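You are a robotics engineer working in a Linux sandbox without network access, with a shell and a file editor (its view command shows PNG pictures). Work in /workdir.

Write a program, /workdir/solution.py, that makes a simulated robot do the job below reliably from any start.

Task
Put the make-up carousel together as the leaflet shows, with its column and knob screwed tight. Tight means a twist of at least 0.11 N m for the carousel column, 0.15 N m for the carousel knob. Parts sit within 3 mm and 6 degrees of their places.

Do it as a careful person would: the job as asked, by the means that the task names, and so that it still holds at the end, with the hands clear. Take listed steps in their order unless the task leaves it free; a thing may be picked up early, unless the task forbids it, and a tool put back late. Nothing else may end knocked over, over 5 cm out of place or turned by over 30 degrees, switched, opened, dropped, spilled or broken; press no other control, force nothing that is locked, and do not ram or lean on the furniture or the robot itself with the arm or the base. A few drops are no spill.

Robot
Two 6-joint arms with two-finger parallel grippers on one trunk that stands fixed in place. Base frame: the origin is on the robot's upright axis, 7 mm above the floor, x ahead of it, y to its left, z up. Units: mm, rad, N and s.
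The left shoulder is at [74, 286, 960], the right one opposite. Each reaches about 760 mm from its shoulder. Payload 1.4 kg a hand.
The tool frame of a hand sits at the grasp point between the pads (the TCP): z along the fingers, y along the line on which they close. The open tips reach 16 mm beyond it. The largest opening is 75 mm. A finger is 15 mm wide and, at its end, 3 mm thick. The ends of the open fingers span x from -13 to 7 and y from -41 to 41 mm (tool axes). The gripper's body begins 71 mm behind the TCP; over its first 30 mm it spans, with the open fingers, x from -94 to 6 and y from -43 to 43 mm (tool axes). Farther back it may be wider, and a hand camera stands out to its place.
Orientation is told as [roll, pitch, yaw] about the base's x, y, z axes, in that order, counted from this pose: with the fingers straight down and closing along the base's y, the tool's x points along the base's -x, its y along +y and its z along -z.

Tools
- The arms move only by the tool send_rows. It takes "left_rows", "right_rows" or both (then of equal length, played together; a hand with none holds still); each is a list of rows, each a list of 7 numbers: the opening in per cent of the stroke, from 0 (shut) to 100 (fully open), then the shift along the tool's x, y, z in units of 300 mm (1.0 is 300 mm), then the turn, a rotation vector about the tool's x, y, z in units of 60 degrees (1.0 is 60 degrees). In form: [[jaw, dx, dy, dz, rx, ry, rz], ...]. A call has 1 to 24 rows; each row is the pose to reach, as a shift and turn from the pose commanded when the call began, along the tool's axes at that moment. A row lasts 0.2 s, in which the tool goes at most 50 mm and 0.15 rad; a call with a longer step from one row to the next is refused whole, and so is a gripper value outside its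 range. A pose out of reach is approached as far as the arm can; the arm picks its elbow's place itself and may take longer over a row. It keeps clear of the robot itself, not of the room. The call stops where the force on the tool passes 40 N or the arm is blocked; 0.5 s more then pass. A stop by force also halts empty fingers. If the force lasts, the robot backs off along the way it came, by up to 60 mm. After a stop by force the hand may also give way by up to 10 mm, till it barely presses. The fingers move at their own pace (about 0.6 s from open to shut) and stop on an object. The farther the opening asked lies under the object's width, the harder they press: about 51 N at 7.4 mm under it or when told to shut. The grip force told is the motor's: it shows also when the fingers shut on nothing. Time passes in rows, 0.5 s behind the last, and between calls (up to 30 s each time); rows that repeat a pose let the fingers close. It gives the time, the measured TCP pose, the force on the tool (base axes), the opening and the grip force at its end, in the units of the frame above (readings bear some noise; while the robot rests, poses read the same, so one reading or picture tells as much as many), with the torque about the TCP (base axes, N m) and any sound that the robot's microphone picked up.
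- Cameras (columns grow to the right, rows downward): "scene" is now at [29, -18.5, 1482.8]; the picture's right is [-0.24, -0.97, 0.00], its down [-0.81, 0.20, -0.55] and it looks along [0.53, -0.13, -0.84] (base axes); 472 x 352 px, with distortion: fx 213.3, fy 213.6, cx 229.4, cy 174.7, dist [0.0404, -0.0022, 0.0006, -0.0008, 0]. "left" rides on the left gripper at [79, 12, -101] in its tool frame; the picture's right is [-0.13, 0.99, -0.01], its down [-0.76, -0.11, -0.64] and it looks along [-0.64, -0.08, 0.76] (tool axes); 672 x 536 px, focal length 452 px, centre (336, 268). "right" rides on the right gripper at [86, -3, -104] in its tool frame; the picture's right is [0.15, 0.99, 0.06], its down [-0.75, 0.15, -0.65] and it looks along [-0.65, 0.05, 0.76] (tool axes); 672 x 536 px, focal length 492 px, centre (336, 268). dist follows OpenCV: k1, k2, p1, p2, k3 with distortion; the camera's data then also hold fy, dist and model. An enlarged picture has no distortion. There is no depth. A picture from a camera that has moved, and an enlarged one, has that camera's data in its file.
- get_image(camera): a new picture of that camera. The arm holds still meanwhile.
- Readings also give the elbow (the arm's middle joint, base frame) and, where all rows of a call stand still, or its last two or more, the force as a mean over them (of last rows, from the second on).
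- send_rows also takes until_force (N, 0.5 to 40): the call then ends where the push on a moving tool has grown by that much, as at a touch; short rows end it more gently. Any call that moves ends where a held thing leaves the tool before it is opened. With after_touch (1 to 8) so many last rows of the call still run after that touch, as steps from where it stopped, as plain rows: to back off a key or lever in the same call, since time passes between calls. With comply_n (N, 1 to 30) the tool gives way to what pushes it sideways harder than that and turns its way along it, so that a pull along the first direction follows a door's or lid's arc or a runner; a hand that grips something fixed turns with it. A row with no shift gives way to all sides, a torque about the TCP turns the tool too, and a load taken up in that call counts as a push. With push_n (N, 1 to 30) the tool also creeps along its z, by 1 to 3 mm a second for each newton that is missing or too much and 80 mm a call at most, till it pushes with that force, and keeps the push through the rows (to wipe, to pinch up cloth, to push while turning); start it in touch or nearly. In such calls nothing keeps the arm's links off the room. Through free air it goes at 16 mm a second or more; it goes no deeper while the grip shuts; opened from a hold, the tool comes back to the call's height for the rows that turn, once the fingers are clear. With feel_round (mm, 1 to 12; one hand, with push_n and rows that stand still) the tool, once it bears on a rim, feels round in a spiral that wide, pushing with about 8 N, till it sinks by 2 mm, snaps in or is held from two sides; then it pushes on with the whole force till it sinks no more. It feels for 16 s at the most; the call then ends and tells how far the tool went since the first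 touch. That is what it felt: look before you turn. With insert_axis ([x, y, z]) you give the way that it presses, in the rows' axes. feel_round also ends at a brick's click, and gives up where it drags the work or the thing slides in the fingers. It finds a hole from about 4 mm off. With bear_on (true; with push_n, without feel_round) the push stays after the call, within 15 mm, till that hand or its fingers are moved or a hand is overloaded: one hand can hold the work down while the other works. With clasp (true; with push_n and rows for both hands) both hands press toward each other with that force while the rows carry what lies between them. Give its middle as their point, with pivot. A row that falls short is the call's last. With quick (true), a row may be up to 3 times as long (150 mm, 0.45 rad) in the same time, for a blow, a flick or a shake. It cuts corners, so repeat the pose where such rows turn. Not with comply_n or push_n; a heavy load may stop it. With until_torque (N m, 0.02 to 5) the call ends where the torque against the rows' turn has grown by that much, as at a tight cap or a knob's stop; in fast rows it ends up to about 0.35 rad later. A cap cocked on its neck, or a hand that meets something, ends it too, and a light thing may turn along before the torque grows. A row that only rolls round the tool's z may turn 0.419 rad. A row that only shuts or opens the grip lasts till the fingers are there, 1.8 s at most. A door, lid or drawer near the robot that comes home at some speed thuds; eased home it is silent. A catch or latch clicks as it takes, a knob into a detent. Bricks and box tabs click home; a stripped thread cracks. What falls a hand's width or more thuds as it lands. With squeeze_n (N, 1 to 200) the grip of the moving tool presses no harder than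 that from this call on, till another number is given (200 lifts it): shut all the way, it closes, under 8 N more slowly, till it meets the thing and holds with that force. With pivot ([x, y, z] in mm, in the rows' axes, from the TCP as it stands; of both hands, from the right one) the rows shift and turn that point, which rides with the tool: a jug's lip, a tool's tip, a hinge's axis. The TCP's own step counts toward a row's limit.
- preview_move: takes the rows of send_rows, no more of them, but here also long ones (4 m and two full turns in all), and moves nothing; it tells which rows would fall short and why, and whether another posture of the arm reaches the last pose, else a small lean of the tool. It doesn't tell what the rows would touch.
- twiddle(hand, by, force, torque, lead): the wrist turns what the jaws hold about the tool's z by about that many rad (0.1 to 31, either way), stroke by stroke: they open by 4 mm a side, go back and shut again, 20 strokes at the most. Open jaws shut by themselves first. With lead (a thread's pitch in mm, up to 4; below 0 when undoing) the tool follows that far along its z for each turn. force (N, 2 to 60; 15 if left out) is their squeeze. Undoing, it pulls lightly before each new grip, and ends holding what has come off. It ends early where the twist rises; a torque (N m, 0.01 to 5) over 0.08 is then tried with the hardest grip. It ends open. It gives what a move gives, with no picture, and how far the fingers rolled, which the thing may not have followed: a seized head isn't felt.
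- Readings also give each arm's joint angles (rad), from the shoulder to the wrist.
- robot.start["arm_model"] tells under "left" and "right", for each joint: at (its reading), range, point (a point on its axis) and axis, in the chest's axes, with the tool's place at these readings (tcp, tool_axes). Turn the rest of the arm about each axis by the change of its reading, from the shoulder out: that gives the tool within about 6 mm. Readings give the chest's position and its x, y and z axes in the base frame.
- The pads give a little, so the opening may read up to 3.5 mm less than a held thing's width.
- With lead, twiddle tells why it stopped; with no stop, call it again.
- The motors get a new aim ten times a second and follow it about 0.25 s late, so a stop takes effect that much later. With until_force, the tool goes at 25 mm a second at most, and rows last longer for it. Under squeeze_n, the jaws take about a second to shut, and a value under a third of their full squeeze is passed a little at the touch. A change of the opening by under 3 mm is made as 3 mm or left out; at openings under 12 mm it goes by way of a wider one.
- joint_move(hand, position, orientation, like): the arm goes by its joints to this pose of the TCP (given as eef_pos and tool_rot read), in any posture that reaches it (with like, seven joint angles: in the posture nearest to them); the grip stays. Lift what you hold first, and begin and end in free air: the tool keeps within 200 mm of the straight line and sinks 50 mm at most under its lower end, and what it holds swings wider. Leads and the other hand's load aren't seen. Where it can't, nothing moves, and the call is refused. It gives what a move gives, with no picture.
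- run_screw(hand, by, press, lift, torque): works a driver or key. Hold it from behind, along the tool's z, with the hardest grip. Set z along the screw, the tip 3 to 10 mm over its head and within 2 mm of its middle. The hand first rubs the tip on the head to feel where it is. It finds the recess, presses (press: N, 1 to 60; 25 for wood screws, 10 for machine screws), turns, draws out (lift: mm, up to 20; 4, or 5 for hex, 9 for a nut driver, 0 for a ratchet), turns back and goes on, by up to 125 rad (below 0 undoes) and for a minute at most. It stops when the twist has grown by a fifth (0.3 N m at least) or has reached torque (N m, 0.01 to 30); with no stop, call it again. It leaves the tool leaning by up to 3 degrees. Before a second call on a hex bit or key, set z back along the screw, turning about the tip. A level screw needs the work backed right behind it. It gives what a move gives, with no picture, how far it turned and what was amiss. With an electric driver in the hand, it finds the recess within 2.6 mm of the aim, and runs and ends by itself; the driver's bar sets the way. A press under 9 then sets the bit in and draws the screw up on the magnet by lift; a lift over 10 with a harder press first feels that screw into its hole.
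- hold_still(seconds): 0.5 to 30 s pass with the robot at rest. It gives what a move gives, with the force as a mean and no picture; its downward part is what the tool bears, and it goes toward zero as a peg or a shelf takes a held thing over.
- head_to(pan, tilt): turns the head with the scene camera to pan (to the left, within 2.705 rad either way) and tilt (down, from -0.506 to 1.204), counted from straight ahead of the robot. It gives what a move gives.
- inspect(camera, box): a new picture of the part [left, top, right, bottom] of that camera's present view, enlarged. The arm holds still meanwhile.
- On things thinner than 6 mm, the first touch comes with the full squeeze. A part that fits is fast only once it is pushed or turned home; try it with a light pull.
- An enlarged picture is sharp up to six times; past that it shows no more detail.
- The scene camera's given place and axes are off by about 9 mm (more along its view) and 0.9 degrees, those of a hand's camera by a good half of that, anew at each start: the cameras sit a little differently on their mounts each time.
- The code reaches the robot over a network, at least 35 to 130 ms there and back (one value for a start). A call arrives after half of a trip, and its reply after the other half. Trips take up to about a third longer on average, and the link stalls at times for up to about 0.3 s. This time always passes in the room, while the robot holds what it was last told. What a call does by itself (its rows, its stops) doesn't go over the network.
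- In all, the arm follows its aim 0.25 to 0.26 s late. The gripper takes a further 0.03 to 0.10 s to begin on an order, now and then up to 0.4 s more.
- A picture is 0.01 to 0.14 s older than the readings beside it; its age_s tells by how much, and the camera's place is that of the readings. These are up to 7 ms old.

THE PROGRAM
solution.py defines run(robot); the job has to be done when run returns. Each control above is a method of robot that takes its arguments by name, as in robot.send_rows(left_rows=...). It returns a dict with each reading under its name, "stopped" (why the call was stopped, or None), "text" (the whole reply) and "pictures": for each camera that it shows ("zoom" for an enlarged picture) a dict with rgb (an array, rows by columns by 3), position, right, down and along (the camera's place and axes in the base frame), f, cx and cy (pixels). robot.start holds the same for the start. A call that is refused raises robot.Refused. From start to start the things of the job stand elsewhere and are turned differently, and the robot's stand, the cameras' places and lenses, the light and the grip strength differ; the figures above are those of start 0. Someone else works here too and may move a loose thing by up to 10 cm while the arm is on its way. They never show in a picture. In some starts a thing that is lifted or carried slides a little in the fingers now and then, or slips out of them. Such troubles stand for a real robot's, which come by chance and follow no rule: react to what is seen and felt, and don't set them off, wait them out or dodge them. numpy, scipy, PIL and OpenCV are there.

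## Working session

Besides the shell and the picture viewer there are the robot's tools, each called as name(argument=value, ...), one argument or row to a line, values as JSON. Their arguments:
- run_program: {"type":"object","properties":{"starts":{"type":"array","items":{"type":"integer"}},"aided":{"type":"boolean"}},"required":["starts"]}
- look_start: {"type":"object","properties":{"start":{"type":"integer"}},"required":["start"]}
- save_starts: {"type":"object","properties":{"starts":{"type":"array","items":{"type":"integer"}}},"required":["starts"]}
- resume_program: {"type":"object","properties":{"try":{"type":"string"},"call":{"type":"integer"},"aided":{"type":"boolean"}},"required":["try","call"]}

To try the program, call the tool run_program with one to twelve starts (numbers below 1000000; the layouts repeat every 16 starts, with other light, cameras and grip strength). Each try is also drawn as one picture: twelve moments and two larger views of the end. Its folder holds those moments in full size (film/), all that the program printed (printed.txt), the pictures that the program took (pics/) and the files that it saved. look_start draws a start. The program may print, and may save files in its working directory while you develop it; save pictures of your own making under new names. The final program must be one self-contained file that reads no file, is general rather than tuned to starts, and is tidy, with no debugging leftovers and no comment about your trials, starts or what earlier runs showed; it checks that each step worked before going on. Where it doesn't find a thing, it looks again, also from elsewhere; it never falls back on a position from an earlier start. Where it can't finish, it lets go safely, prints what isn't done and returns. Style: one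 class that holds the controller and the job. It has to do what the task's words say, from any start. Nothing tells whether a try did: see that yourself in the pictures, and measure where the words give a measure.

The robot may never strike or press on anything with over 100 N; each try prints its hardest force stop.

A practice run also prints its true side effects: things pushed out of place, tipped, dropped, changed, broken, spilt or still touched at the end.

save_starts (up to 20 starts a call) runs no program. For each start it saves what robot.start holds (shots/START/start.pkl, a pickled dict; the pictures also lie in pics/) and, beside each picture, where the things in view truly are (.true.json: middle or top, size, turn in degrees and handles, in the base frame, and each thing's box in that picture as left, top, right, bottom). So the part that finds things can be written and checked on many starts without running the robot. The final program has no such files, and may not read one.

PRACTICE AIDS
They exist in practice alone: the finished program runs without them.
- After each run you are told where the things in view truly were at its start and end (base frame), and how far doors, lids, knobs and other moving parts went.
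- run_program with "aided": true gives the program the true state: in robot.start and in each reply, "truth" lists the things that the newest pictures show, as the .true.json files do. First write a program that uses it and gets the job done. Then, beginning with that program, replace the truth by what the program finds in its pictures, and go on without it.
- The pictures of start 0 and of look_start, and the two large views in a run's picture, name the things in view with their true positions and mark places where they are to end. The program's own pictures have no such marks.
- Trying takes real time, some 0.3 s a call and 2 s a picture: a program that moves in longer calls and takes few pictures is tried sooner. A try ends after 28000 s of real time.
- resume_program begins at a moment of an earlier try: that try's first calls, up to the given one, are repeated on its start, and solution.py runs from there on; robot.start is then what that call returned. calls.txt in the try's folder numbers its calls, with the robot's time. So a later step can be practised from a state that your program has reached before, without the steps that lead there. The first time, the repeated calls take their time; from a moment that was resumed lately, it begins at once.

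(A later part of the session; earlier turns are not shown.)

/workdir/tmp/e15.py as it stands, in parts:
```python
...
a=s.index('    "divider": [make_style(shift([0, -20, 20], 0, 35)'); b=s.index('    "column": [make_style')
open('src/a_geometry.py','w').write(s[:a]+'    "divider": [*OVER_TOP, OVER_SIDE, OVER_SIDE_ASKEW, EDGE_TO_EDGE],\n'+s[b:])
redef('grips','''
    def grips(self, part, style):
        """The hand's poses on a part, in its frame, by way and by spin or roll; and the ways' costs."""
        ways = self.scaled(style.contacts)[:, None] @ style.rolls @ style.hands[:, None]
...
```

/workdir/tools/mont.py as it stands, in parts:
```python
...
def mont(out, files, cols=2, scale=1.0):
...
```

run_program(
  starts=[48,49,50,51,52,53,54,55,56,57,58,59],
)

```text
start 48: the program ran to its end; ended at 1311 s after 965 calls; force stops 0; side effects: none; picture: runs/030_start48/film.png
truly, at the start (base frame, mm): carousel foot middle [601.0, -100.0, 759.0], turned -175.0 degrees; ball ring middle [451.0, -197.0, 739.0], turned 116.0 degrees; lower carousel tier middle [639.0, 126.0, 759.0], turned 135.0 degrees; carousel divider middle [396.0, -267.0, 769.0], turned 165.0 degrees; carousel divider middle [401.0, -326.0, 769.0], turned 161.0 degrees; carousel divider middle [392.0, -351.0, 769.0], turned 167.0 degrees; carousel divider middle [390.0, -373.0, 769.0], turned 159.0 degrees; carousel divider middle [375.0, -421.0, 769.0], turned 167.0 degrees; carousel divider middle [368.0, -445.0, 769.0], turned 158.0 degrees; upper carousel tier middle [632.0, -409.0, 744.0], turned -130.0 degrees; brush cup middle [476.0, -48.0, 765.0], turned -19.0 degrees; brush cup middle [422.0, 77.0, 765.0], turned -4.0 degrees; brush cup middle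 [440.0, 255.0, 765.0], turned -122.0 degrees; carousel column middle [598.0, -259.0, 749.0], turned -162.0 degrees; carousel knob middle [423.0, 18.0, 748.0], turned 19.0 degrees; divider holder middle [388.0, -368.0, 745.0], turned -103.0 degrees
truly, at the end (base frame, mm): lower carousel tier middle [430.0, -120.0, 786.0], turned 145.0 degrees; carousel divider middle [426.0, -179.0, 791.0], turned -95.0 degrees; carousel divider middle [435.0, -61.0, 791.0], turned -94.0 degrees; carousel divider middle [377.0, -146.0, 791.0], turned -155.0 degrees; carousel divider middle [483.0, -95.0, 791.0], turned -154.0 degrees; carousel divider middle [381.0, -87.0, 791.0], turned 145.0 degrees; upper carousel tier middle [430.0, -121.0, 901.0], turned -94.0 degrees; brush cup middle [480.0, -125.0, 926.0], turned -40.0 degrees; brush cup middle [402.0, -163.0, 926.0], turned 8.0 degrees; brush cup middle [408.0, -75.0, 926.0], turned -81.0 degrees; carousel knob middle [430.0, -120.0, 923.0], turned 84.0 degrees; pink gift box right front ear middle [362.0, -744.0, 735.0], turned to -0.0 degrees (shut 90.0, open 0.0); boxed mascara middle [450.0, -611.0, 743.0], turned -6.0 degrees; divider holder middle [388.0, -367.0, 745.0], turned -104.0 degrees; bamboo tray middle [447.0, 643.0, 749.0], turned -51.0 degrees; hair towel middle [247.0, 920.0, 766.0], its own corners [[131.0, 965.0, 736.0], [262.0, 929.0, 736.0], [297.0, 824.0, 736.0], [213.0, 1018.0, 737.0]], 18% lying open
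truly, parts that move: pink gift box right front ear turns from 90 (shut) to 0 (open) degrees: -0 at the start, -0 to -0 on the way, -0 at the end
The carousel is built.

start 49: the program ran to its end; ended at 1452 s after 1106 calls; force stops 0; side effects: none; picture: runs/030_start49/film.png
truly, at the start (base frame, mm): carousel foot middle [661.0, -243.0, 761.0], turned -126.0 degrees; ball ring middle [475.0, -212.0, 741.0], turned -7.0 degrees; lower carousel tier middle [736.0, -22.0, 761.0], turned -45.0 degrees; carousel divider middle [394.0, -397.0, 771.0], turned 18.0 degrees; carousel divider middle [405.0, -432.0, 771.0], turned 18.0 degrees; carousel divider middle [416.0, -466.0, 771.0], turned 18.0 degrees; carousel divider middle [424.0, -486.0, 771.0], turned -155.0 degrees; carousel divider middle [449.0, -547.0, 771.0], turned -167.0 degrees; carousel divider middle [461.0, -580.0, 771.0], turned -150.0 degrees; upper carousel tier middle [661.0, -488.0, 746.0], turned 175.0 degrees; brush cup middle [495.0, -18.0, 767.0], turned 115.0 degrees; brush cup middle [552.0, 4.0, 767.0], turned 70.0 degrees; brush cup middle [538.0, 95.0, 767.0], turned -62.0 degrees; carousel column middle [471.0, -89.0, 751.0], turned 121.0 degrees; carousel knob middle [582.0, 145.0, 750.0], turned 128.0 degrees; boxed mascara middle [401.0, -634.0, 746.0], turned -38.0 degrees
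truly, at the end (base frame, mm): carousel foot middle [484.0, -63.0, 761.0], turned -126.0 degrees; lower carousel tier middle [484.0, -64.0, 788.0], turned -34.0 degrees; carousel divider middle [489.0, -5.0, 793.0], turned 86.0 degrees; carousel divider middle [537.0, -38.0, 793.0], turned 25.0 degrees; carousel divider middle [480.0, -123.0, 793.0], turned -94.0 degrees; carousel divider middle [431.0, -89.0, 793.0], turned -154.0 degrees; carousel divider middle [435.0, -30.0, 793.0], turned 146.0 degrees; upper carousel tier middle [485.0, -65.0, 903.0], turned -95.0 degrees; brush cup middle [456.0, -106.0, 929.0], turned -131.0 degrees; brush cup middle [534.0, -68.0, 929.0], turned -10.0 degrees; brush cup middle [463.0, -19.0, 929.0], turned -53.0 degrees; carousel column middle [484.0, -64.0, 858.0], turned 29.0 degrees; carousel knob middle [484.0, -64.0, 925.0], turned 71.0 degrees; boxed mascara middle [401.0, -634.0, 746.0], turned -38.0 degrees; divider holder middle [421.0, -481.0, 747.0], turned -72.0 degrees; pink gift box right front ear middle [305.0, -798.0, 737.0], turned to -0.0 degrees (shut 90.0, open 0.0)
truly, parts that move: pink gift box right front ear turns from 90 (shut) to 0 (open) degrees: -0 at the start, -0 to -0 on the way, -0 at the end
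Trouble: the left arm was stopped: stopped in row 5 (left hand): the held thing left the tool; the commanded pose is now the measured one.
The carousel is built.

start 50: the program ran to its end; ended at 867 s after 702 calls; force stops 0; side effects: none; picture: runs/030_start50/film.png
truly, at the start (base frame, mm): carousel foot middle [461.0, -151.0, 767.0], turned 79.0 degrees; ball ring middle [481.0, -508.0, 749.0], turned 175.0 degrees; lower carousel tier middle [718.0, -5.0, 767.0], turned 172.0 degrees; carousel divider middle [430.0, -351.0, 775.0], turned 137.0 degrees; carousel divider middle [446.0, -392.0, 775.0], turned 163.0 degrees; carousel divider middle [420.0, -423.0, 775.0], turned 156.0 degrees; carousel divider middle [377.0, -434.0, 775.0], turned 146.0 degrees; carousel divider middle [383.0, -473.0, 775.0], turned 145.0 degrees; upper carousel tier middle [632.0, -348.0, 753.0], turned 124.0 degrees; brush cup middle [473.0, 228.0, 772.0], turned 115.0 degrees; brush cup middle [582.0, 19.0, 772.0], turned -142.0 degrees; brush cup middle [585.0, 204.0, 772.0], turned -152.0 degrees; carousel column middle [558.0, 146.0, 758.0], turned 10.0 degrees; carousel knob middle [445.0, -25.0, 757.0], turned -133.0 degrees; divider holder middle [416.0, -415.0, 754.0], turned -122.0 degrees; boxed mascara middle [441.0, -576.0, 755.0], turned 1.0 degrees
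truly, at the end (base frame, mm): lower carousel tier middle [439.0, -104.0, 790.0], turned -94.0 degrees; carousel divider middle [487.0, -79.0, 795.0], turned -154.0 degrees; carousel divider middle [443.0, -51.0, 795.0], turned -94.0 degrees; carousel divider middle [435.0, -156.0, 795.0], turned -94.0 degrees; carousel divider middle [483.0, -134.0, 795.0], turned 146.0 degrees; carousel divider middle [392.0, -127.0, 795.0], turned -154.0 degrees; carousel divider middle [395.0, -74.0, 795.0], turned 146.0 degrees; upper carousel tier middle [632.0, -348.0, 753.0], turned 124.0 degrees; brush cup middle [473.0, 228.0, 772.0], turned 115.0 degrees; brush cup middle [582.0, 19.0, 772.0], turned -142.0 degrees; brush cup middle [641.0, 214.0, 772.0], turned -152.0 degrees; carousel column middle [494.0, -121.0, 810.0], turned 61.0 degrees; carousel knob middle [456.0, -270.0, 757.0], turned 136.0 degrees; pink gift box right front ear middle [330.0, -747.0, 745.0], turned to -0.0 degrees (shut 90.0, open 0.0); boxed mascara middle [441.0, -576.0, 755.0], turned 1.0 degrees; divider holder middle [414.0, -416.0, 754.0], turned -122.0 degrees
truly, parts that move: pink gift box right front ear turns from 90 (shut) to 0 (open) degrees: -0 at the start, -0 to -0 on the way, -0 at the end
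Trouble: the column doesn't sit right.
Trouble: a column is nowhere to be seen.
Trouble: a column is nowhere to be seen.
Trouble: a column is nowhere to be seen.
Trouble: a column is nowhere to be seen.
Trouble: a column is nowhere to be seen.
Not done: fitting the column, tightening the column, fitting the upper tier, fitting the knob, tightening the knob, fitting the cup, fitting the cup, fitting the cup.

start 51: the program ran to its end; ended at 1288 s after 968 calls; force stops 0; side effects: none; picture: runs/030_start51/film.png
truly, at the start (base frame, mm): carousel foot middle [509.0, -73.0, 769.0], turned 44.0 degrees; ball ring middle [504.0, -256.0, 751.0], turned -180.0 degrees; lower carousel tier middle [590.0, 285.0, 769.0], turned -83.0 degrees; carousel divider middle [364.0, -214.0, 778.0], turned 0.0 degrees; carousel divider middle [378.0, -235.0, 778.0], turned -179.0 degrees; carousel divider middle [360.0, -260.0, 778.0], turned -177.0 degrees; carousel divider middle [361.0, -286.0, 778.0], turned -5.0 degrees; carousel divider middle [368.0, -344.0, 778.0], turned -177.0 degrees; carousel divider middle [372.0, -379.0, 778.0], turned 172.0 degrees; upper carousel tier middle [708.0, -316.0, 755.0], turned -25.0 degrees; brush cup middle [374.0, 274.0, 775.0], turned 3.0 degrees; brush cup middle [450.0, 119.0, 775.0], turned 42.0 degrees; brush cup middle [439.0, 359.0, 775.0], turned -117.0 degrees; carousel column middle [693.0, 6.0, 760.0], turned 86.0 degrees; carousel knob middle [392.0, 96.0, 759.0], turned -12.0 degrees; divider holder middle [379.0, -284.0, 756.0], turned -89.0 degrees
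truly, at the end (base frame, mm): lower carousel tier middle [406.0, -73.0, 793.0], turned -97.0 degrees; carousel divider middle [357.0, -94.0, 798.0], turned 23.0 degrees; carousel divider middle [412.0, -19.0, 798.0], turned -96.0 degrees; carousel divider middle [400.0, -126.0, 798.0], turned 83.0 degrees; carousel divider middle [363.0, -41.0, 798.0], turned -37.0 degrees; upper carousel tier middle [405.0, -74.0, 897.0], turned 83.0 degrees; brush cup middle [359.0, -68.0, 921.0], turned 86.0 degrees; brush cup middle [422.0, -116.0, 921.0], turned 11.0 degrees; brush cup middle [432.0, -38.0, 921.0], turned -111.0 degrees; carousel knob middle [406.0, -73.0, 917.0], turned -123.0 degrees; pink gift box right front ear middle [370.0, -637.0, 747.0], turned to -0.0 degrees (shut 90.0, open 0.0); pink gift box right side middle [362.0, -744.0, 747.0], turned to 0.0 degrees (shut 90.0, open 0.0); boxed mascara middle [434.0, -462.0, 756.0], turned -32.0 degrees; bamboo tray middle [417.0, 752.0, 763.0], turned -49.0 degrees; pink gift box inner wall middle [486.0, -588.0, 747.0], turned to -0.0 degrees (shut 90.0, open 0.0); pink gift box wall top middle [483.0, -616.0, 747.0], turned to -0.0 degrees (shut 90.0, open 0.0)
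truly, parts that move: pink gift box right front ear turns from 90 (shut) to 0 (open) degrees: -0 at the start, -0 to -0 on the way, -0 at the end; pink gift box right side turns from 90 (shut) to 0 (open) degrees: 0 at the start, 0 to 0 on the way, 0 at the end; pink gift box inner wall turns from 90 (shut) to 0 (open) degrees: -0 at the start, -0 to -0 on the way, -0 at the end; pink gift box wall top turns from 90 (shut) to 0 (open) degrees: -0 at the start, -0 to -0 on the way, -0 at the end
The carousel is built.

start 52: the program ran to its end; ended at 1303 s after 1010 calls; force stops 0; side effects: none; picture: runs/030_start52/film.png
truly, at the start (base frame, mm): carousel foot middle [605.0, 53.0, 755.0], turned 85.0 degrees; ball ring middle [435.0, 123.0, 737.0], turned 119.0 degrees; lower carousel tier middle [562.0, 310.0, 755.0], turned -38.0 degrees; carousel divider middle [463.0, -171.0, 764.0], turned -159.0 degrees; carousel divider middle [486.0, -205.0, 764.0], turned -154.0 degrees; carousel divider middle [502.0, -230.0, 764.0], turned -157.0 degrees; carousel divider middle [510.0, -258.0, 764.0], turned -162.0 degrees; carousel divider middle [505.0, -302.0, 764.0], turned -164.0 degrees; carousel divider middle [530.0, -325.0, 764.0], turned -163.0 degrees; upper carousel tier middle [732.0, -175.0, 742.0], turned -132.0 degrees; brush cup middle [415.0, 202.0, 761.0], turned 166.0 degrees; brush cup middle [359.0, 390.0, 761.0], turned -112.0 degrees; brush cup middle [370.0, 458.0, 761.0], turned -2.0 degrees; carousel column middle [429.0, -78.0, 746.0], turned -11.0 degrees; carousel knob middle [432.0, 59.0, 745.0], turned -97.0 degrees; pink gift box right front ear middle [526.0, -538.0, 733.0], turned to -0.0 degrees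 (shut 90.0, open 0.0)
truly, at the end (base frame, mm): lower carousel tier middle [451.0, -17.0, 780.0], turned 147.0 degrees; carousel divider middle [404.0, -42.0, 784.0], turned -153.0 degrees; carousel divider middle [454.0, 37.0, 784.0], turned -92.0 degrees; carousel divider middle [406.0, 12.0, 784.0], turned 147.0 degrees; carousel divider middle [449.0, -70.0, 784.0], turned -93.0 degrees; upper carousel tier middle [452.0, -17.0, 884.0], turned -33.0 degrees; brush cup middle [406.0, -15.0, 908.0], turned -112.0 degrees; brush cup middle [477.0, 21.0, 908.0], turned -113.0 degrees; brush cup middle [472.0, -59.0, 908.0], turned -179.0 degrees; carousel knob middle [451.0, -17.0, 904.0], turned 16.0 degrees; bamboo tray middle [284.0, 830.0, 749.0], turned -37.0 degrees; pink gift box right front ear middle [526.0, -538.0, 733.0], turned to -0.0 degrees (shut 90.0, open 0.0)
truly, parts that move: pink gift box right front ear turns from 90 (shut) to 0 (open) degrees: -0 at the start, -0 to -0 on the way, -0 at the end
The carousel is built.

start 53: the program ran to its end; ended at 1381 s after 1049 calls; force stops 0; side effects: none; picture: runs/030_start53/film.png
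truly, at the start (base frame, mm): carousel foot middle [524.0, 145.0, 764.0], turned -95.0 degrees; ball ring middle [410.0, 78.0, 745.0], turned -147.0 degrees; lower carousel tier middle [571.0, 388.0, 764.0], turned 5.0 degrees; carousel divider middle [444.0, -117.0, 773.0], turned 9.0 degrees; carousel divider middle [437.0, -163.0, 773.0], turned 178.0 degrees; carousel divider middle [455.0, -184.0, 773.0], turned -171.0 degrees; carousel divider middle [437.0, -206.0, 773.0], turned -178.0 degrees; carousel divider middle [465.0, -252.0, 773.0], turned -171.0 degrees; carousel divider middle [446.0, -271.0, 773.0], turned -172.0 degrees; upper carousel tier middle [644.0, -82.0, 750.0], turned 176.0 degrees; brush cup middle [695.0, 95.0, 770.0], turned 24.0 degrees; brush cup middle [371.0, 197.0, 770.0], turned -68.0 degrees; brush cup middle [416.0, 265.0, 770.0], turned -59.0 degrees; carousel column middle [682.0, 214.0, 755.0], turned 141.0 degrees; carousel knob middle [516.0, -42.0, 754.0], turned 7.0 degrees; pink gift box right front ear middle [539.0, -543.0, 741.0], turned to -0.0 degrees (shut 90.0, open 0.0)
truly, at the end (base frame, mm): lower carousel tier middle [433.0, 63.0, 789.0], turned -34.0 degrees; carousel divider middle [437.0, 119.0, 794.0], turned -94.0 degrees; carousel divider middle [429.0, 8.0, 794.0], turned -93.0 degrees; carousel divider middle [387.0, 94.0, 794.0], turned 146.0 degrees; carousel divider middle [383.0, 38.0, 794.0], turned -154.0 degrees; upper carousel tier middle [434.0, 64.0, 898.0], turned -94.0 degrees; brush cup middle [480.0, 60.0, 922.0], turned 35.0 degrees; brush cup middle [413.0, 106.0, 922.0], turned 167.0 degrees; brush cup middle [407.0, 24.0, 922.0], turned -33.0 degrees; carousel knob middle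 [433.0, 63.0, 919.0], turned -39.0 degrees; bamboo tray middle [242.0, 814.0, 757.0], turned -35.0 degrees
truly, parts that move: pink gift box right front ear turns from 90 (shut) to 0 (open) degrees: -0 at the start, -0 to -0 on the way, -0 at the end
The carousel is built.

start 54: the program ran to its end; ended at 1202 s after 965 calls; force stops 0; side effects: none; picture: runs/030_start54/film.png
truly, at the start (base frame, mm): carousel foot middle [530.0, -2.0, 757.0], turned -29.0 degrees; ball ring middle [728.0, 77.0, 737.0], turned 0.0 degrees; lower carousel tier middle [646.0, 286.0, 757.0], turned -75.0 degrees; carousel divider middle [468.0, -185.0, 767.0], turned 177.0 degrees; carousel divider middle [449.0, -222.0, 767.0], turned -178.0 degrees; carousel divider middle [441.0, -271.0, 767.0], turned 175.0 degrees; carousel divider middle [436.0, -293.0, 767.0], turned 178.0 degrees; carousel divider middle [430.0, -353.0, 767.0], turned 175.0 degrees; carousel divider middle [431.0, -380.0, 767.0], turned -5.0 degrees; upper carousel tier middle [741.0, -314.0, 742.0], turned 117.0 degrees; brush cup middle [452.0, 310.0, 763.0], turned 91.0 degrees; brush cup middle [470.0, 225.0, 763.0], turned 162.0 degrees; brush cup middle [397.0, 395.0, 763.0], turned 123.0 degrees; carousel column middle [653.0, -145.0, 747.0], turned -1.0 degrees; carousel knob middle [378.0, 122.0, 746.0], turned -45.0 degrees; pink gift box right front ear middle [439.0, -617.0, 732.0], turned to -0.0 degrees (shut 90.0, open 0.0)
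truly, at the end (base frame, mm): lower carousel tier middle [443.0, -58.0, 784.0], turned -94.0 degrees; carousel divider middle [390.0, -84.0, 789.0], turned -154.0 degrees; carousel divider middle [447.0, 2.0, 789.0], turned -94.0 degrees; carousel divider middle [393.0, -24.0, 789.0], turned 146.0 degrees; carousel divider middle [439.0, -117.0, 789.0], turned -94.0 degrees; upper carousel tier middle [443.0, -58.0, 900.0], turned -154.0 degrees; brush cup middle [465.0, -103.0, 926.0], turned -16.0 degrees; brush cup middle [393.0, -54.0, 926.0], turned 23.0 degrees; brush cup middle [470.0, -15.0, 926.0], turned 149.0 degrees; carousel knob middle [443.0, -58.0, 923.0], turned 86.0 degrees; pink gift box right front ear middle [439.0, -617.0, 732.0], turned to -0.0 degrees (shut 90.0, open 0.0); bamboo tray middle [367.0, 771.0, 747.0], turned -44.0 degrees; pink gift box right side middle [440.0, -724.0, 732.0], turned to 0.0 degrees (shut 90.0, open 0.0); boxed mascara middle [492.0, -422.0, 741.0], turned 35.0 degrees
truly, parts that move: pink gift box right front ear turns from 90 (shut) to 0 (open) degrees: -0 at the start, -0 to -0 on the way, -0 at the end; pink gift box right side turns from 90 (shut) to 0 (open) degrees: 0 at the start, 0 to 0 on the way, 0 at the end
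The carousel is built.

start 55: the program ran to its end; ended at 1383 s after 1082 calls; force stops 0; side effects: none; picture: runs/030_start55/film.png
truly, at the start (base frame, mm): carousel foot middle [675.0, -159.0, 766.0], turned 88.0 degrees; ball ring middle [449.0, -200.0, 747.0], turned -110.0 degrees; lower carousel tier middle [643.0, 90.0, 766.0], turned -92.0 degrees; carousel divider middle [448.0, -298.0, 776.0], turned 167.0 degrees; carousel divider middle [430.0, -344.0, 776.0], turned 178.0 degrees; carousel divider middle [432.0, -367.0, 776.0], turned 167.0 degrees; carousel divider middle [422.0, -387.0, 776.0], turned 170.0 degrees; carousel divider middle [416.0, -422.0, 776.0], turned -9.0 degrees; carousel divider middle [409.0, -471.0, 776.0], turned -13.0 degrees; upper carousel tier middle [597.0, -381.0, 752.0], turned -3.0 degrees; brush cup middle [565.0, 200.0, 772.0], turned 25.0 degrees; brush cup middle [471.0, 54.0, 772.0], turned 27.0 degrees; brush cup middle [406.0, 108.0, 772.0], turned -128.0 degrees; carousel column middle [469.0, -115.0, 757.0], turned -71.0 degrees; carousel knob middle [479.0, 138.0, 755.0], turned -154.0 degrees; divider holder middle [428.0, -384.0, 753.0], turned -103.0 degrees
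truly, at the end (base frame, mm): lower carousel tier middle [460.0, -94.0, 792.0], turned -161.0 degrees; carousel divider middle [471.0, -38.0, 798.0], turned -101.0 degrees; carousel divider middle [417.0, -56.0, 798.0], turned 139.0 degrees; carousel divider middle [405.0, -113.0, 798.0], turned -161.0 degrees; carousel divider middle [449.0, -150.0, 798.0], turned 79.0 degrees; upper carousel tier middle [459.0, -95.0, 904.0], turned 21.0 degrees; brush cup middle [442.0, -49.0, 929.0], turned 97.0 degrees; brush cup middle [508.0, -103.0, 929.0], turned 77.0 degrees; brush cup middle [429.0, -132.0, 929.0], turned -150.0 degrees; carousel knob middle [460.0, -94.0, 926.0], turned -29.0 degrees; bamboo tray middle [425.0, 607.0, 758.0], turned -47.0 degrees; boxed mascara middle [446.0, -599.0, 751.0], turned -52.0 degrees; divider holder middle [428.0, -384.0, 753.0], turned -103.0 degrees; pink gift box right front ear middle [434.0, -783.0, 743.0], turned to -0.0 degrees (shut 90.0, open 0.0)
truly, parts that move: pink gift box right front ear turns from 90 (shut) to 0 (open) degrees: -0 at the start, -0 to -0 on the way, -0 at the end
Trouble: the right arm was stopped: stopped in row 5 (right hand): the held thing left the tool; the commanded pose is now the measured one.
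The carousel is built.

start 56: the program ran to its end; ended at 1442 s after 1059 calls; force stops 0; side effects: none; picture: runs/030_start56/film.png
truly, at the start (base frame, mm): carousel foot middle [535.0, -48.0, 757.0], turned 153.0 degrees; ball ring middle [454.0, 227.0, 739.0], turned 164.0 degrees; lower carousel tier middle [653.0, 287.0, 757.0], turned 32.0 degrees; carousel divider middle [454.0, -218.0, 767.0], turned -157.0 degrees; carousel divider middle [455.0, -250.0, 767.0], turned -170.0 degrees; carousel divider middle [464.0, -280.0, 767.0], turned -168.0 degrees; carousel divider middle [492.0, -337.0, 767.0], turned -172.0 degrees; carousel divider middle [508.0, -370.0, 767.0], turned -170.0 degrees; carousel divider middle [508.0, -395.0, 767.0], turned 15.0 degrees; upper carousel tier middle [659.0, -256.0, 743.0], turned -153.0 degrees; brush cup middle [704.0, 31.0, 764.0], turned 142.0 degrees; brush cup middle [521.0, 311.0, 764.0], turned -112.0 degrees; brush cup middle [423.0, 344.0, 764.0], turned 166.0 degrees; carousel column middle [403.0, -81.0, 748.0], turned 105.0 degrees; carousel knob middle [656.0, -46.0, 747.0], turned 87.0 degrees; boxed mascara middle [392.0, -512.0, 744.0], turned 41.0 degrees
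truly, at the end (base frame, mm): lower carousel tier middle [420.0, -106.0, 783.0], turned 40.0 degrees; carousel divider middle [365.0, -86.0, 788.0], turned 160.0 degrees; carousel divider middle [410.0, -51.0, 788.0], turned -80.0 degrees; carousel divider middle [376.0, -143.0, 788.0], turned 40.0 degrees; upper carousel tier middle [419.0, -107.0, 893.0], turned -22.0 degrees; brush cup middle [449.0, -146.0, 918.0], turned 108.0 degrees; brush cup middle [437.0, -63.0, 918.0], turned 106.0 degrees; brush cup middle [371.0, -113.0, 918.0], turned 66.0 degrees; carousel knob middle [420.0, -106.0, 914.0], turned -156.0 degrees; boxed mascara middle [392.0, -512.0, 744.0], turned 41.0 degrees; pink gift box right front ear middle [382.0, -621.0, 734.0], turned to -0.0 degrees (shut 90.0, open 0.0); pink gift box right side middle [375.0, -728.0, 734.0], turned to 0.0 degrees (shut 90.0, open 0.0); bamboo tray middle [427.0, 768.0, 750.0], turned -49.0 degrees; pink gift box wall top middle [496.0, -600.0, 734.0], turned to -0.0 degrees (shut 90.0, open 0.0); pink gift box inner wall middle [498.0, -572.0, 734.0], turned to -0.0 degrees (shut 90.0, open 0.0); pink gift box front wall middle [494.0, -629.0, 734.0], turned to -0.0 degrees (shut 90.0, open 0.0)
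truly, parts that move: pink gift box right front ear turns from 90 (shut) to 0 (open) degrees: -0 at the start, -0 to -0 on the way, -0 at the end; pink gift box right side turns from 90 (shut) to 0 (open) degrees: 0 at the start, 0 to 0 on the way, 0 at the end; pink gift box wall top turns from 90 (shut) to 0 (open) degrees: -0 at the start, -0 to -0 on the way, -0 at the end; pink gift box inner wall turns from 90 (shut) to 0 (open) degrees: -0 at the start, -0 to -0 on the way, -0 at the end; pink gift box front wall turns from 90 (shut) to 0 (open) degrees: -0 at the start, -0 to -0 on the way, -0 at the end
Trouble: the fingers don't get to the knob.
Trouble: the knob has moved.
The carousel is built.

start 57: the program ran to its end; ended at 1085 s after 830 calls; force stops 0; side effects: none; picture: runs/030_start57/film.png
truly, at the start (base frame, mm): carousel foot middle [554.0, -35.0, 761.0], turned -35.0 degrees; ball ring middle [368.0, 106.0, 742.0], turned 3.0 degrees; lower carousel tier middle [605.0, 216.0, 761.0], turned -175.0 degrees; carousel divider middle [361.0, -284.0, 770.0], turned -144.0 degrees; carousel divider middle [373.0, -315.0, 770.0], turned -151.0 degrees; carousel divider middle [409.0, -350.0, 770.0], turned 23.0 degrees; carousel divider middle [423.0, -382.0, 770.0], turned -157.0 degrees; carousel divider middle [430.0, -406.0, 770.0], turned -151.0 degrees; carousel divider middle [465.0, -430.0, 770.0], turned -172.0 degrees; upper carousel tier middle [600.0, -339.0, 747.0], turned -133.0 degrees; brush cup middle [366.0, 206.0, 767.0], turned 61.0 degrees; brush cup middle [441.0, 151.0, 767.0], turned -61.0 degrees; brush cup middle [417.0, 275.0, 767.0], turned -47.0 degrees; carousel column middle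 [371.0, -120.0, 752.0], turned 143.0 degrees; carousel knob middle [379.0, -45.0, 751.0], turned -145.0 degrees; divider holder middle [416.0, -366.0, 748.0], turned -67.0 degrees
truly, at the end (base frame, mm): lower carousel tier middle [387.0, -133.0, 787.0], turned 148.0 degrees; carousel divider middle [339.0, -103.0, 792.0], turned 148.0 degrees; carousel divider middle [389.0, -74.0, 792.0], turned 88.0 degrees; carousel divider middle [386.0, -190.0, 792.0], turned -92.0 degrees; carousel divider middle [336.0, -160.0, 792.0], turned -152.0 degrees; upper carousel tier middle [386.0, -132.0, 897.0], turned -92.0 degrees; brush cup middle [366.0, 206.0, 767.0], turned 61.0 degrees; brush cup middle [441.0, 151.0, 767.0], turned -61.0 degrees; brush cup middle [417.0, 275.0, 767.0], turned -47.0 degrees; carousel column middle [387.0, -133.0, 855.0], turned 76.0 degrees; carousel knob middle [420.0, -170.0, 905.0], turned 41.0 degrees; boxed mascara middle [358.0, -578.0, 747.0], turned 52.0 degrees; bamboo tray middle [374.0, 670.0, 754.0], turned -48.0 degrees; pink gift box right front ear middle [358.0, -719.0, 738.0], turned to -0.0 degrees (shut 90.0, open 0.0); divider holder middle [416.0, -366.0, 748.0], turned -67.0 degrees; pink gift box right side middle [352.0, -826.0, 738.0], turned to 0.0 degrees (shut 90.0, open 0.0)
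truly, parts that move: pink gift box right front ear turns from 90 (shut) to 0 (open) degrees: -0 at the start, -0 to -0 on the way, -0 at the end; pink gift box right side turns from 90 (shut) to 0 (open) degrees: 0 at the start, 0 to 0 on the way, 0 at the end
Trouble: the left arm was stopped: stopped in row 7 (left hand): the held thing left the tool; the commanded pose is now the measured one.
Trouble: the knob doesn't sit right.
Trouble: the knob isn't where it should be.
Trouble: the knob isn't where it should be.
Trouble: the knob isn't as it seemed.
Trouble: the fingers don't get to the knob.
Trouble: a knob is nowhere to be seen.
Not done: fitting the knob, tightening the knob, fitting the cup, fitting the cup, fitting the cup.

start 58: the program ran to its end; ended at 1260 s after 974 calls; force stops 0; side effects: none; picture: runs/030_start58/film.png
truly, at the start (base frame, mm): carousel foot middle [555.0, 28.0, 760.0], turned -96.0 degrees; ball ring middle [380.0, 83.0, 742.0], turned 167.0 degrees; lower carousel tier middle [585.0, 235.0, 760.0], turned -76.0 degrees; carousel divider middle [536.0, -226.0, 769.0], turned 0.0 degrees; carousel divider middle [560.0, -244.0, 769.0], turned -167.0 degrees; carousel divider middle [516.0, -270.0, 769.0], turned -171.0 degrees; carousel divider middle [512.0, -317.0, 769.0], turned 1.0 degrees; carousel divider middle [520.0, -370.0, 769.0], turned -179.0 degrees; carousel divider middle [537.0, -390.0, 769.0], turned 0.0 degrees; upper carousel tier middle [778.0, -203.0, 747.0], turned -141.0 degrees; brush cup middle [406.0, 297.0, 766.0], turned 80.0 degrees; brush cup middle [385.0, 182.0, 766.0], turned -160.0 degrees; brush cup middle [552.0, 375.0, 766.0], turned 13.0 degrees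; carousel column middle [550.0, -120.0, 752.0], turned -168.0 degrees; carousel knob middle [711.0, 41.0, 750.0], turned -35.0 degrees; pink gift box right front ear middle [473.0, -641.0, 739.0], turned to -0.0 degrees (shut 90.0, open 0.0)
truly, at the end (base frame, mm): lower carousel tier middle [425.0, -43.0, 784.0], turned -94.0 degrees; carousel divider middle [421.0, -96.0, 789.0], turned -94.0 degrees; carousel divider middle [381.0, -13.0, 789.0], turned 146.0 degrees; carousel divider middle [377.0, -66.0, 789.0], turned 26.0 degrees; carousel divider middle [429.0, 10.0, 789.0], turned -95.0 degrees; upper carousel tier middle [425.0, -44.0, 888.0], turned -96.0 degrees; brush cup middle [398.0, -81.0, 911.0], turned -91.0 degrees; brush cup middle [406.0, -3.0, 911.0], turned -120.0 degrees; brush cup middle [470.0, -49.0, 911.0], turned -54.0 degrees; carousel knob middle [425.0, -43.0, 908.0], turned -126.0 degrees; bamboo tray middle [325.0, 741.0, 754.0], turned -41.0 degrees; pink gift box right front ear middle [473.0, -641.0, 739.0], turned to -0.0 degrees (shut 90.0, open 0.0); pink gift box right side middle [480.0, -748.0, 739.0], turned to 0.0 degrees (shut 90.0, open 0.0)
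truly, parts that move: pink gift box right front ear turns from 90 (shut) to 0 (open) degrees: -0 at the start, -0 to -0 on the way, -0 at the end; pink gift box right side turns from 90 (shut) to 0 (open) degrees: 0 at the start, 0 to 0 on the way, 0 at the end
The carousel is built.

start 59: the program ran to its end; ended at 1277 s after 982 calls; force stops 0; side effects: none; picture: runs/030_start59/film.png
truly, at the start (base frame, mm): carousel foot middle [638.0, -33.0, 766.0], turned -80.0 degrees; ball ring middle [470.0, -156.0, 747.0], turned 55.0 degrees; lower carousel tier middle [634.0, 237.0, 766.0], turned -110.0 degrees; carousel divider middle [491.0, -220.0, 775.0], turned 19.0 degrees; carousel divider middle [479.0, -271.0, 775.0], turned -168.0 degrees; carousel divider middle [508.0, -307.0, 775.0], turned -163.0 degrees; carousel divider middle [526.0, -320.0, 775.0], turned -161.0 degrees; carousel divider middle [534.0, -341.0, 775.0], turned -170.0 degrees; carousel divider middle [567.0, -369.0, 775.0], turned -169.0 degrees; upper carousel tier middle [671.0, -259.0, 751.0], turned 154.0 degrees; brush cup middle [486.0, 287.0, 772.0], turned -33.0 degrees; brush cup middle [664.0, 89.0, 772.0], turned 175.0 degrees; brush cup middle [464.0, 97.0, 772.0], turned -39.0 degrees; carousel column middle [749.0, -47.0, 756.0], turned 64.0 degrees; carousel knob middle [472.0, -68.0, 755.0], turned 170.0 degrees; bamboo tray middle [432.0, 702.0, 758.0], turned -45.0 degrees
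truly, at the end (base frame, mm): lower carousel tier middle [495.0, -59.0, 792.0], turned -154.0 degrees; carousel divider middle [448.0, -27.0, 797.0], turned 146.0 degrees; carousel divider middle [444.0, -84.0, 797.0], turned -153.0 degrees; carousel divider middle [499.0, -2.0, 797.0], turned -93.0 degrees; carousel divider middle [492.0, -116.0, 797.0], turned -94.0 degrees; upper carousel tier middle [495.0, -58.0, 903.0], turned -154.0 degrees; brush cup middle [447.0, -55.0, 928.0], turned -157.0 degrees; brush cup middle [522.0, -17.0, 928.0], turned -159.0 degrees; brush cup middle [516.0, -103.0, 928.0], turned -58.0 degrees; carousel knob middle [495.0, -58.0, 925.0], turned 158.0 degrees; bamboo tray middle [432.0, 702.0, 758.0], turned -45.0 degrees; boxed mascara middle [509.0, -579.0, 751.0], turned 41.0 degrees; pink gift box right front ear middle [485.0, -686.0, 742.0], turned to -0.0 degrees (shut 90.0, open 0.0)
truly, parts that move: pink gift box right front ear turns from 90 (shut) to 0 (open) degrees: -0 at the start, -0 to -0 on the way, -0 at the end
Trouble: the right arm was stopped: stopped in row 5 (right hand): the held thing left the tool; the commanded pose is now the measured one.
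Trouble: the ring slipped out of the fingers.
The carousel is built.
```

```bash
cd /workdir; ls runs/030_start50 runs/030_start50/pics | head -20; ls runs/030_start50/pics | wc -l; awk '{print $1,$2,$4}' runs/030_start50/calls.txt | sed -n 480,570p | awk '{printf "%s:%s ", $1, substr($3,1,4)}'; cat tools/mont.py
```

```text
runs/030_start50:
calls.txt
film
film.png
pics
printed.txt
solution.py

runs/030_start50/pics:
000_left.json
000_left.png
000_right.json
000_right.png
000_scene.json
000_scene.png
003_zoom.json
003_zoom.png
004_zoom.json
004_zoom.png
005_zoom.json
510
480:send 481:get_ 482:send 483:send 484:get_ 485:send 486:send 487:send 488:send 489:send 490:get_ 491:insp 492:send 493:get_ 494:insp 495:send 496:get_ 497:insp 498:send 499:send 500:send 501:send 502:send 503:send 504:send 505:send 506:send 507:send 508:send 509:send 510:send 511:send 512:send 513:send 514:send 515:send 516:send 517:get_ 518:insp 519:send 520:get_ 521:send 522:get_ 523:send 524:get_ 525:send 526:insp 527:insp 528:insp 529:insp 530:insp 531:insp 532:insp 533:insp 534:insp 535:insp 536:insp 537:insp 538:insp 539:send 540:send 541:get_ 542:send 543:get_ 544:send 545:get_ 546:send 547:get_ 548:send 549:send 550:send 551:get_ 552:send 553:get_ 554:send 555:send 556:get_ 557:send 558:send 559:get_ 560:send 561:insp 562:insp 563:insp 564:insp 565:insp 566:insp 567:insp 568:insp 569:insp 570:insp import sys
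from PIL import Image, ImageDraw
def mont(out, files, cols=2, scale=1.0):
    ims=[Image.open(f).convert('RGB') for f in files]
    ims=[i.resize((int(i.width*scale),int(i.height*scale)),Image.LANCZOS) for i in ims]
    w=max(i.width for i in ims);h=max(i.height for i in ims)
    rows=(len(ims)+cols-1)//cols
    M=Image.new('RGB',(w*cols,h*rows))
    d=ImageDraw.Draw(M)
    for k,i in enumerate(ims):
        M.paste(i,((k%cols)*w,(k//cols)*h))
        d.text(((k%cols)*w+3,(k//cols)*h+3),'/'.join(files[k].split('/')[-3::2]),fill=(0,255,0))
    M.save(out)
if __name__=='__main__':
    mont(sys.argv[1],sys.argv[4:],int(sys.argv[2]),float(sys.argv[3]))
```

View /workdir/runs/030_start50/film.png

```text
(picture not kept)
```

```bash
cd /workdir && P=runs/030_start50/pics; ls $P | grep png | awk -F_ '$1>=490 && $1<=522' | tr '\n' ' '; python tools/mont.py tmp/a.png 3 0.75 $(ls $P/*.png | awk -F/ '{split($NF,a,"_"); if (a[1]>=494 && a[1]<=519) print}')
```

```text
495_right.png 499_left.png 503_left.png 509_left.png 510_zoom.png 512_left.png 513_zoom.png 521_left.png 
```

View /workdir/tmp/a.png

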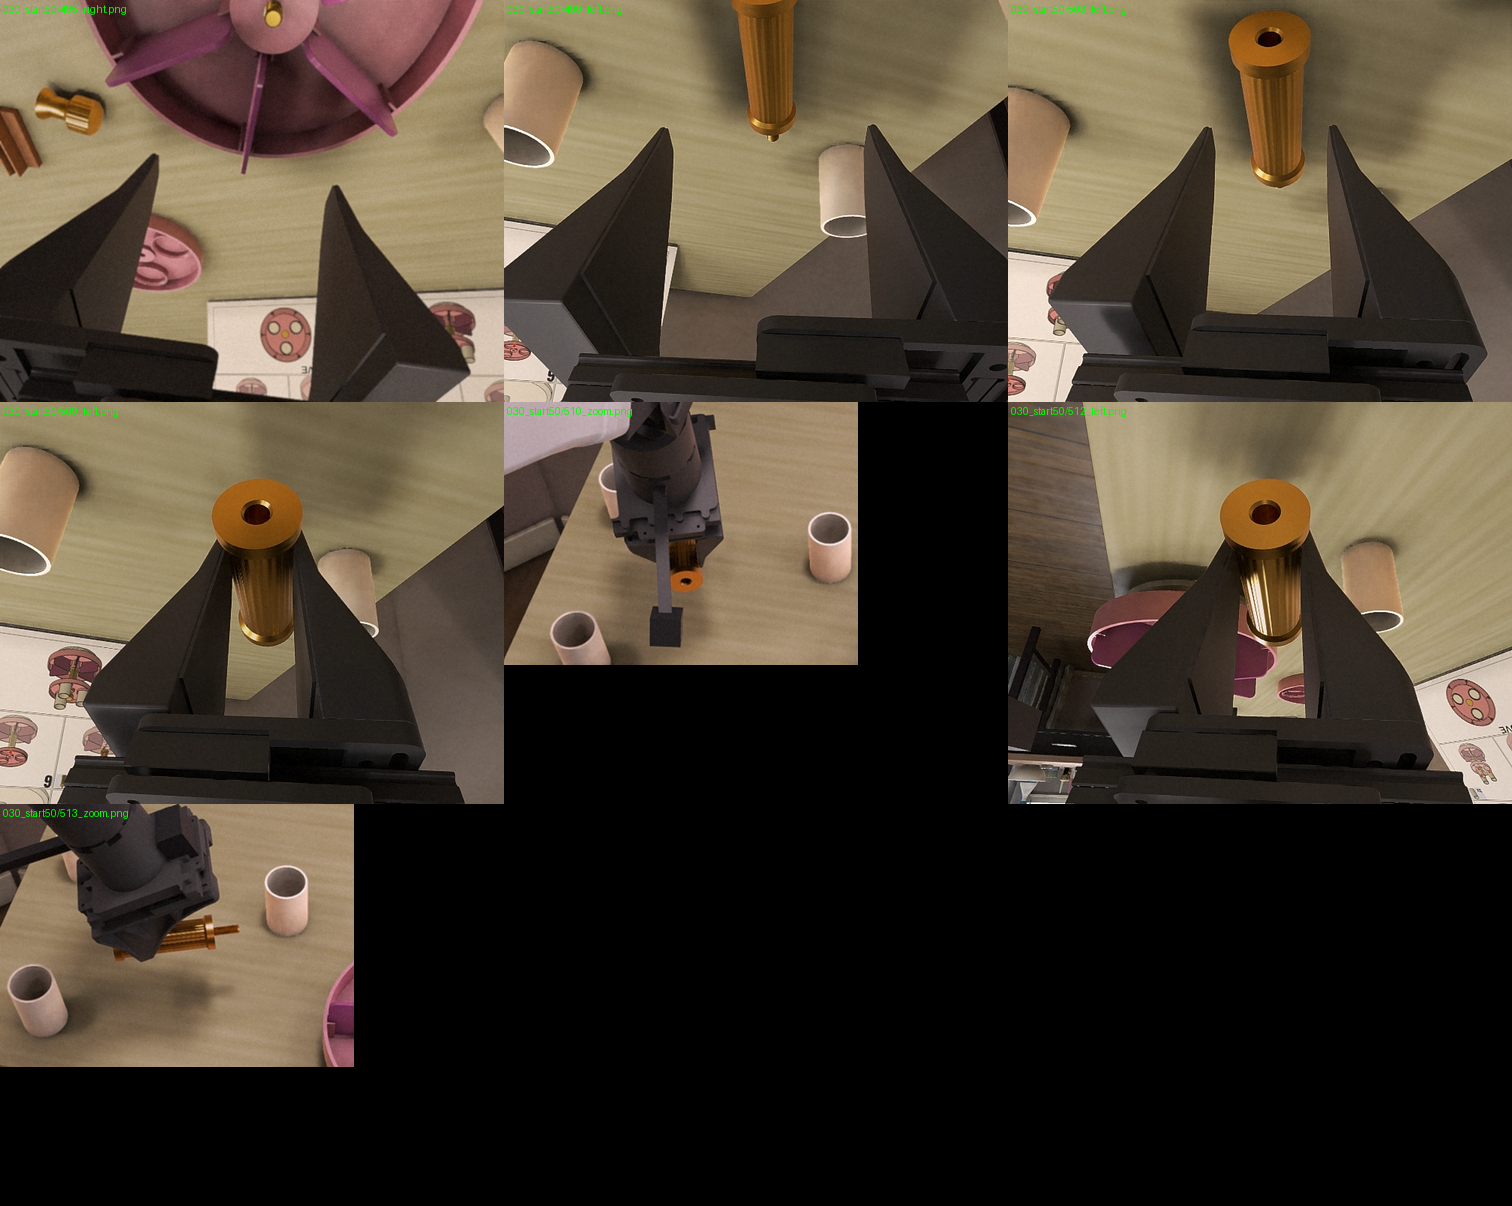

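```bash
cd /workdir && cat > tools/pm.sh <<'EOF'
#!/bin/sh
# pm.sh run start from to cols scale : montage of the program's raw pictures
P=/workdir/runs/$1_start$2/pics
python /workdir/tools/mont.py /workdir/tmp/a.png $5 $6 $(ls $P/*.png | sort -V | awk -v lo=$3 -v hi=$4 -F/ '{split($NF,a,"_"); if (a[1]+0>=lo && a[1]+0<=hi) print}')
EOF
chmod +x tools/pm.sh; ls runs/030_start50/pics | grep png | awk -F_ '$1>=520 && $1<=610' | sed 's/.png//' | tr '\n' ' '; head -3 runs/030_start50/calls.txt; tail -1 runs/030_start50/calls.txt;  ls runs/030_start50/pics | tail -1
```

```text
521_left 525_right 528_right 534_right 535_zoom 538_right 539_zoom 541_right 542_zoom 563_right 564_zoom 566_right 568_right 570_right 572_zoom 573_zoom 574_zoom 575_zoom 576_zoom 577_zoom 578_zoom 579_zoom 580_zoom 581_zoom 582_zoom 583_zoom 584_zoom 587_right 590_right 592_right 594_right 598_left 600_left 603_left 607_left 609_zoom 610_zoom 1 1.1 s head_to
2 3.8 s send_rows
3 3.9 s inspect
702 867.0 s inspect
755_zoom.png
```

```bash
cd /workdir && tools/pm.sh 030 50 535 564 3 0.75
```

```text
(no output)
```

View /workdir/tmp/a.png

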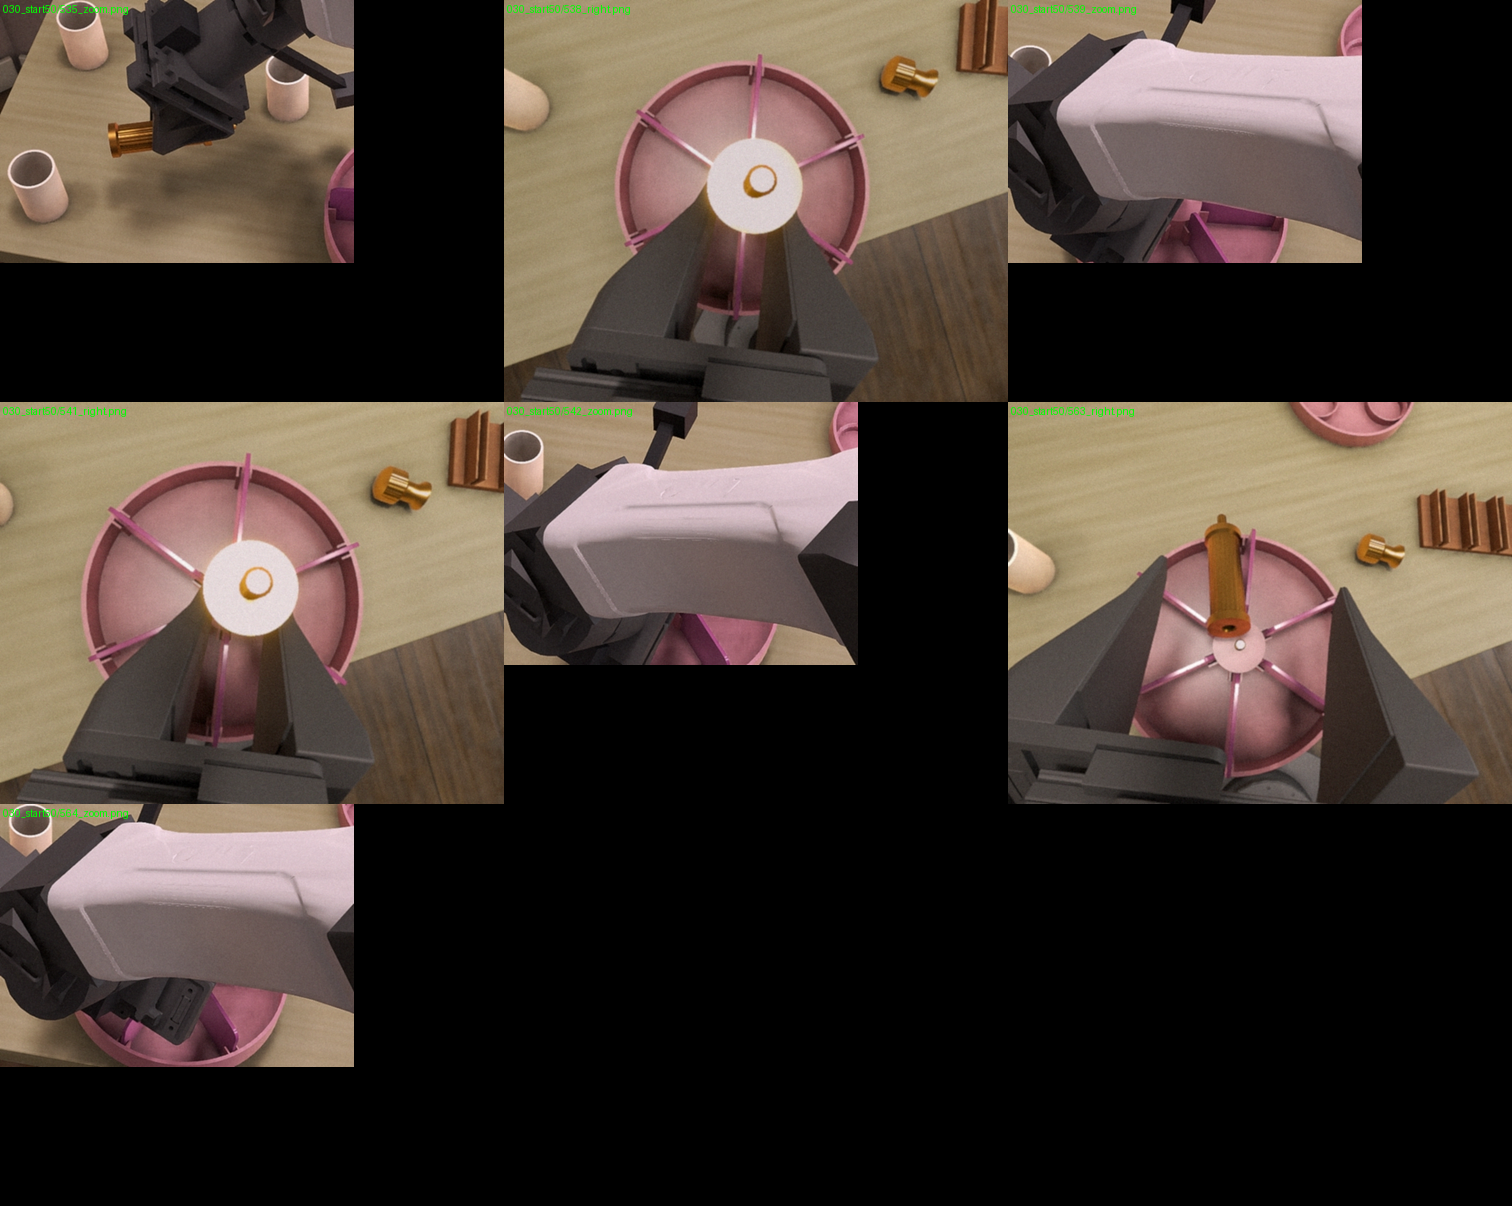

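```bash
cd /workdir && ls runs/030_start57/pics | grep png | awk -F_ '$1>=690 && $1<=810' | sed 's/.png//' | tr '\n' ' '
```

```text
713_left 714_zoom 717_left 718_zoom 742_left 743_zoom 747_left 751_left 753_left 755_zoom 756_zoom 757_zoom 758_zoom 759_zoom 760_zoom 761_zoom 763_right 764_zoom 766_zoom 767_zoom 768_zoom 769_zoom 770_zoom 771_zoom 773_right 774_zoom 776_zoom 777_zoom 778_zoom 779_zoom 780_zoom 781_zoom 782_zoom 786_right 788_right 790_right 792_zoom 795_right 797_right 799_right 801_right 805_left 807_left 
```

```bash
cd /workdir && ls runs/030_start57/pics | grep png | awk -F_ '$1>=640 && $1<=712' | sed 's/.png//' | tr '\n' ' '; tools/pm.sh 030 57 713 743 3 0.75
```

```text
645_right 646_zoom 648_right 649_zoom 651_right 652_zoom 665_right 668_left 673_left 679_left 680_zoom 682_left 683_zoom 685_left 686_zoom 
```

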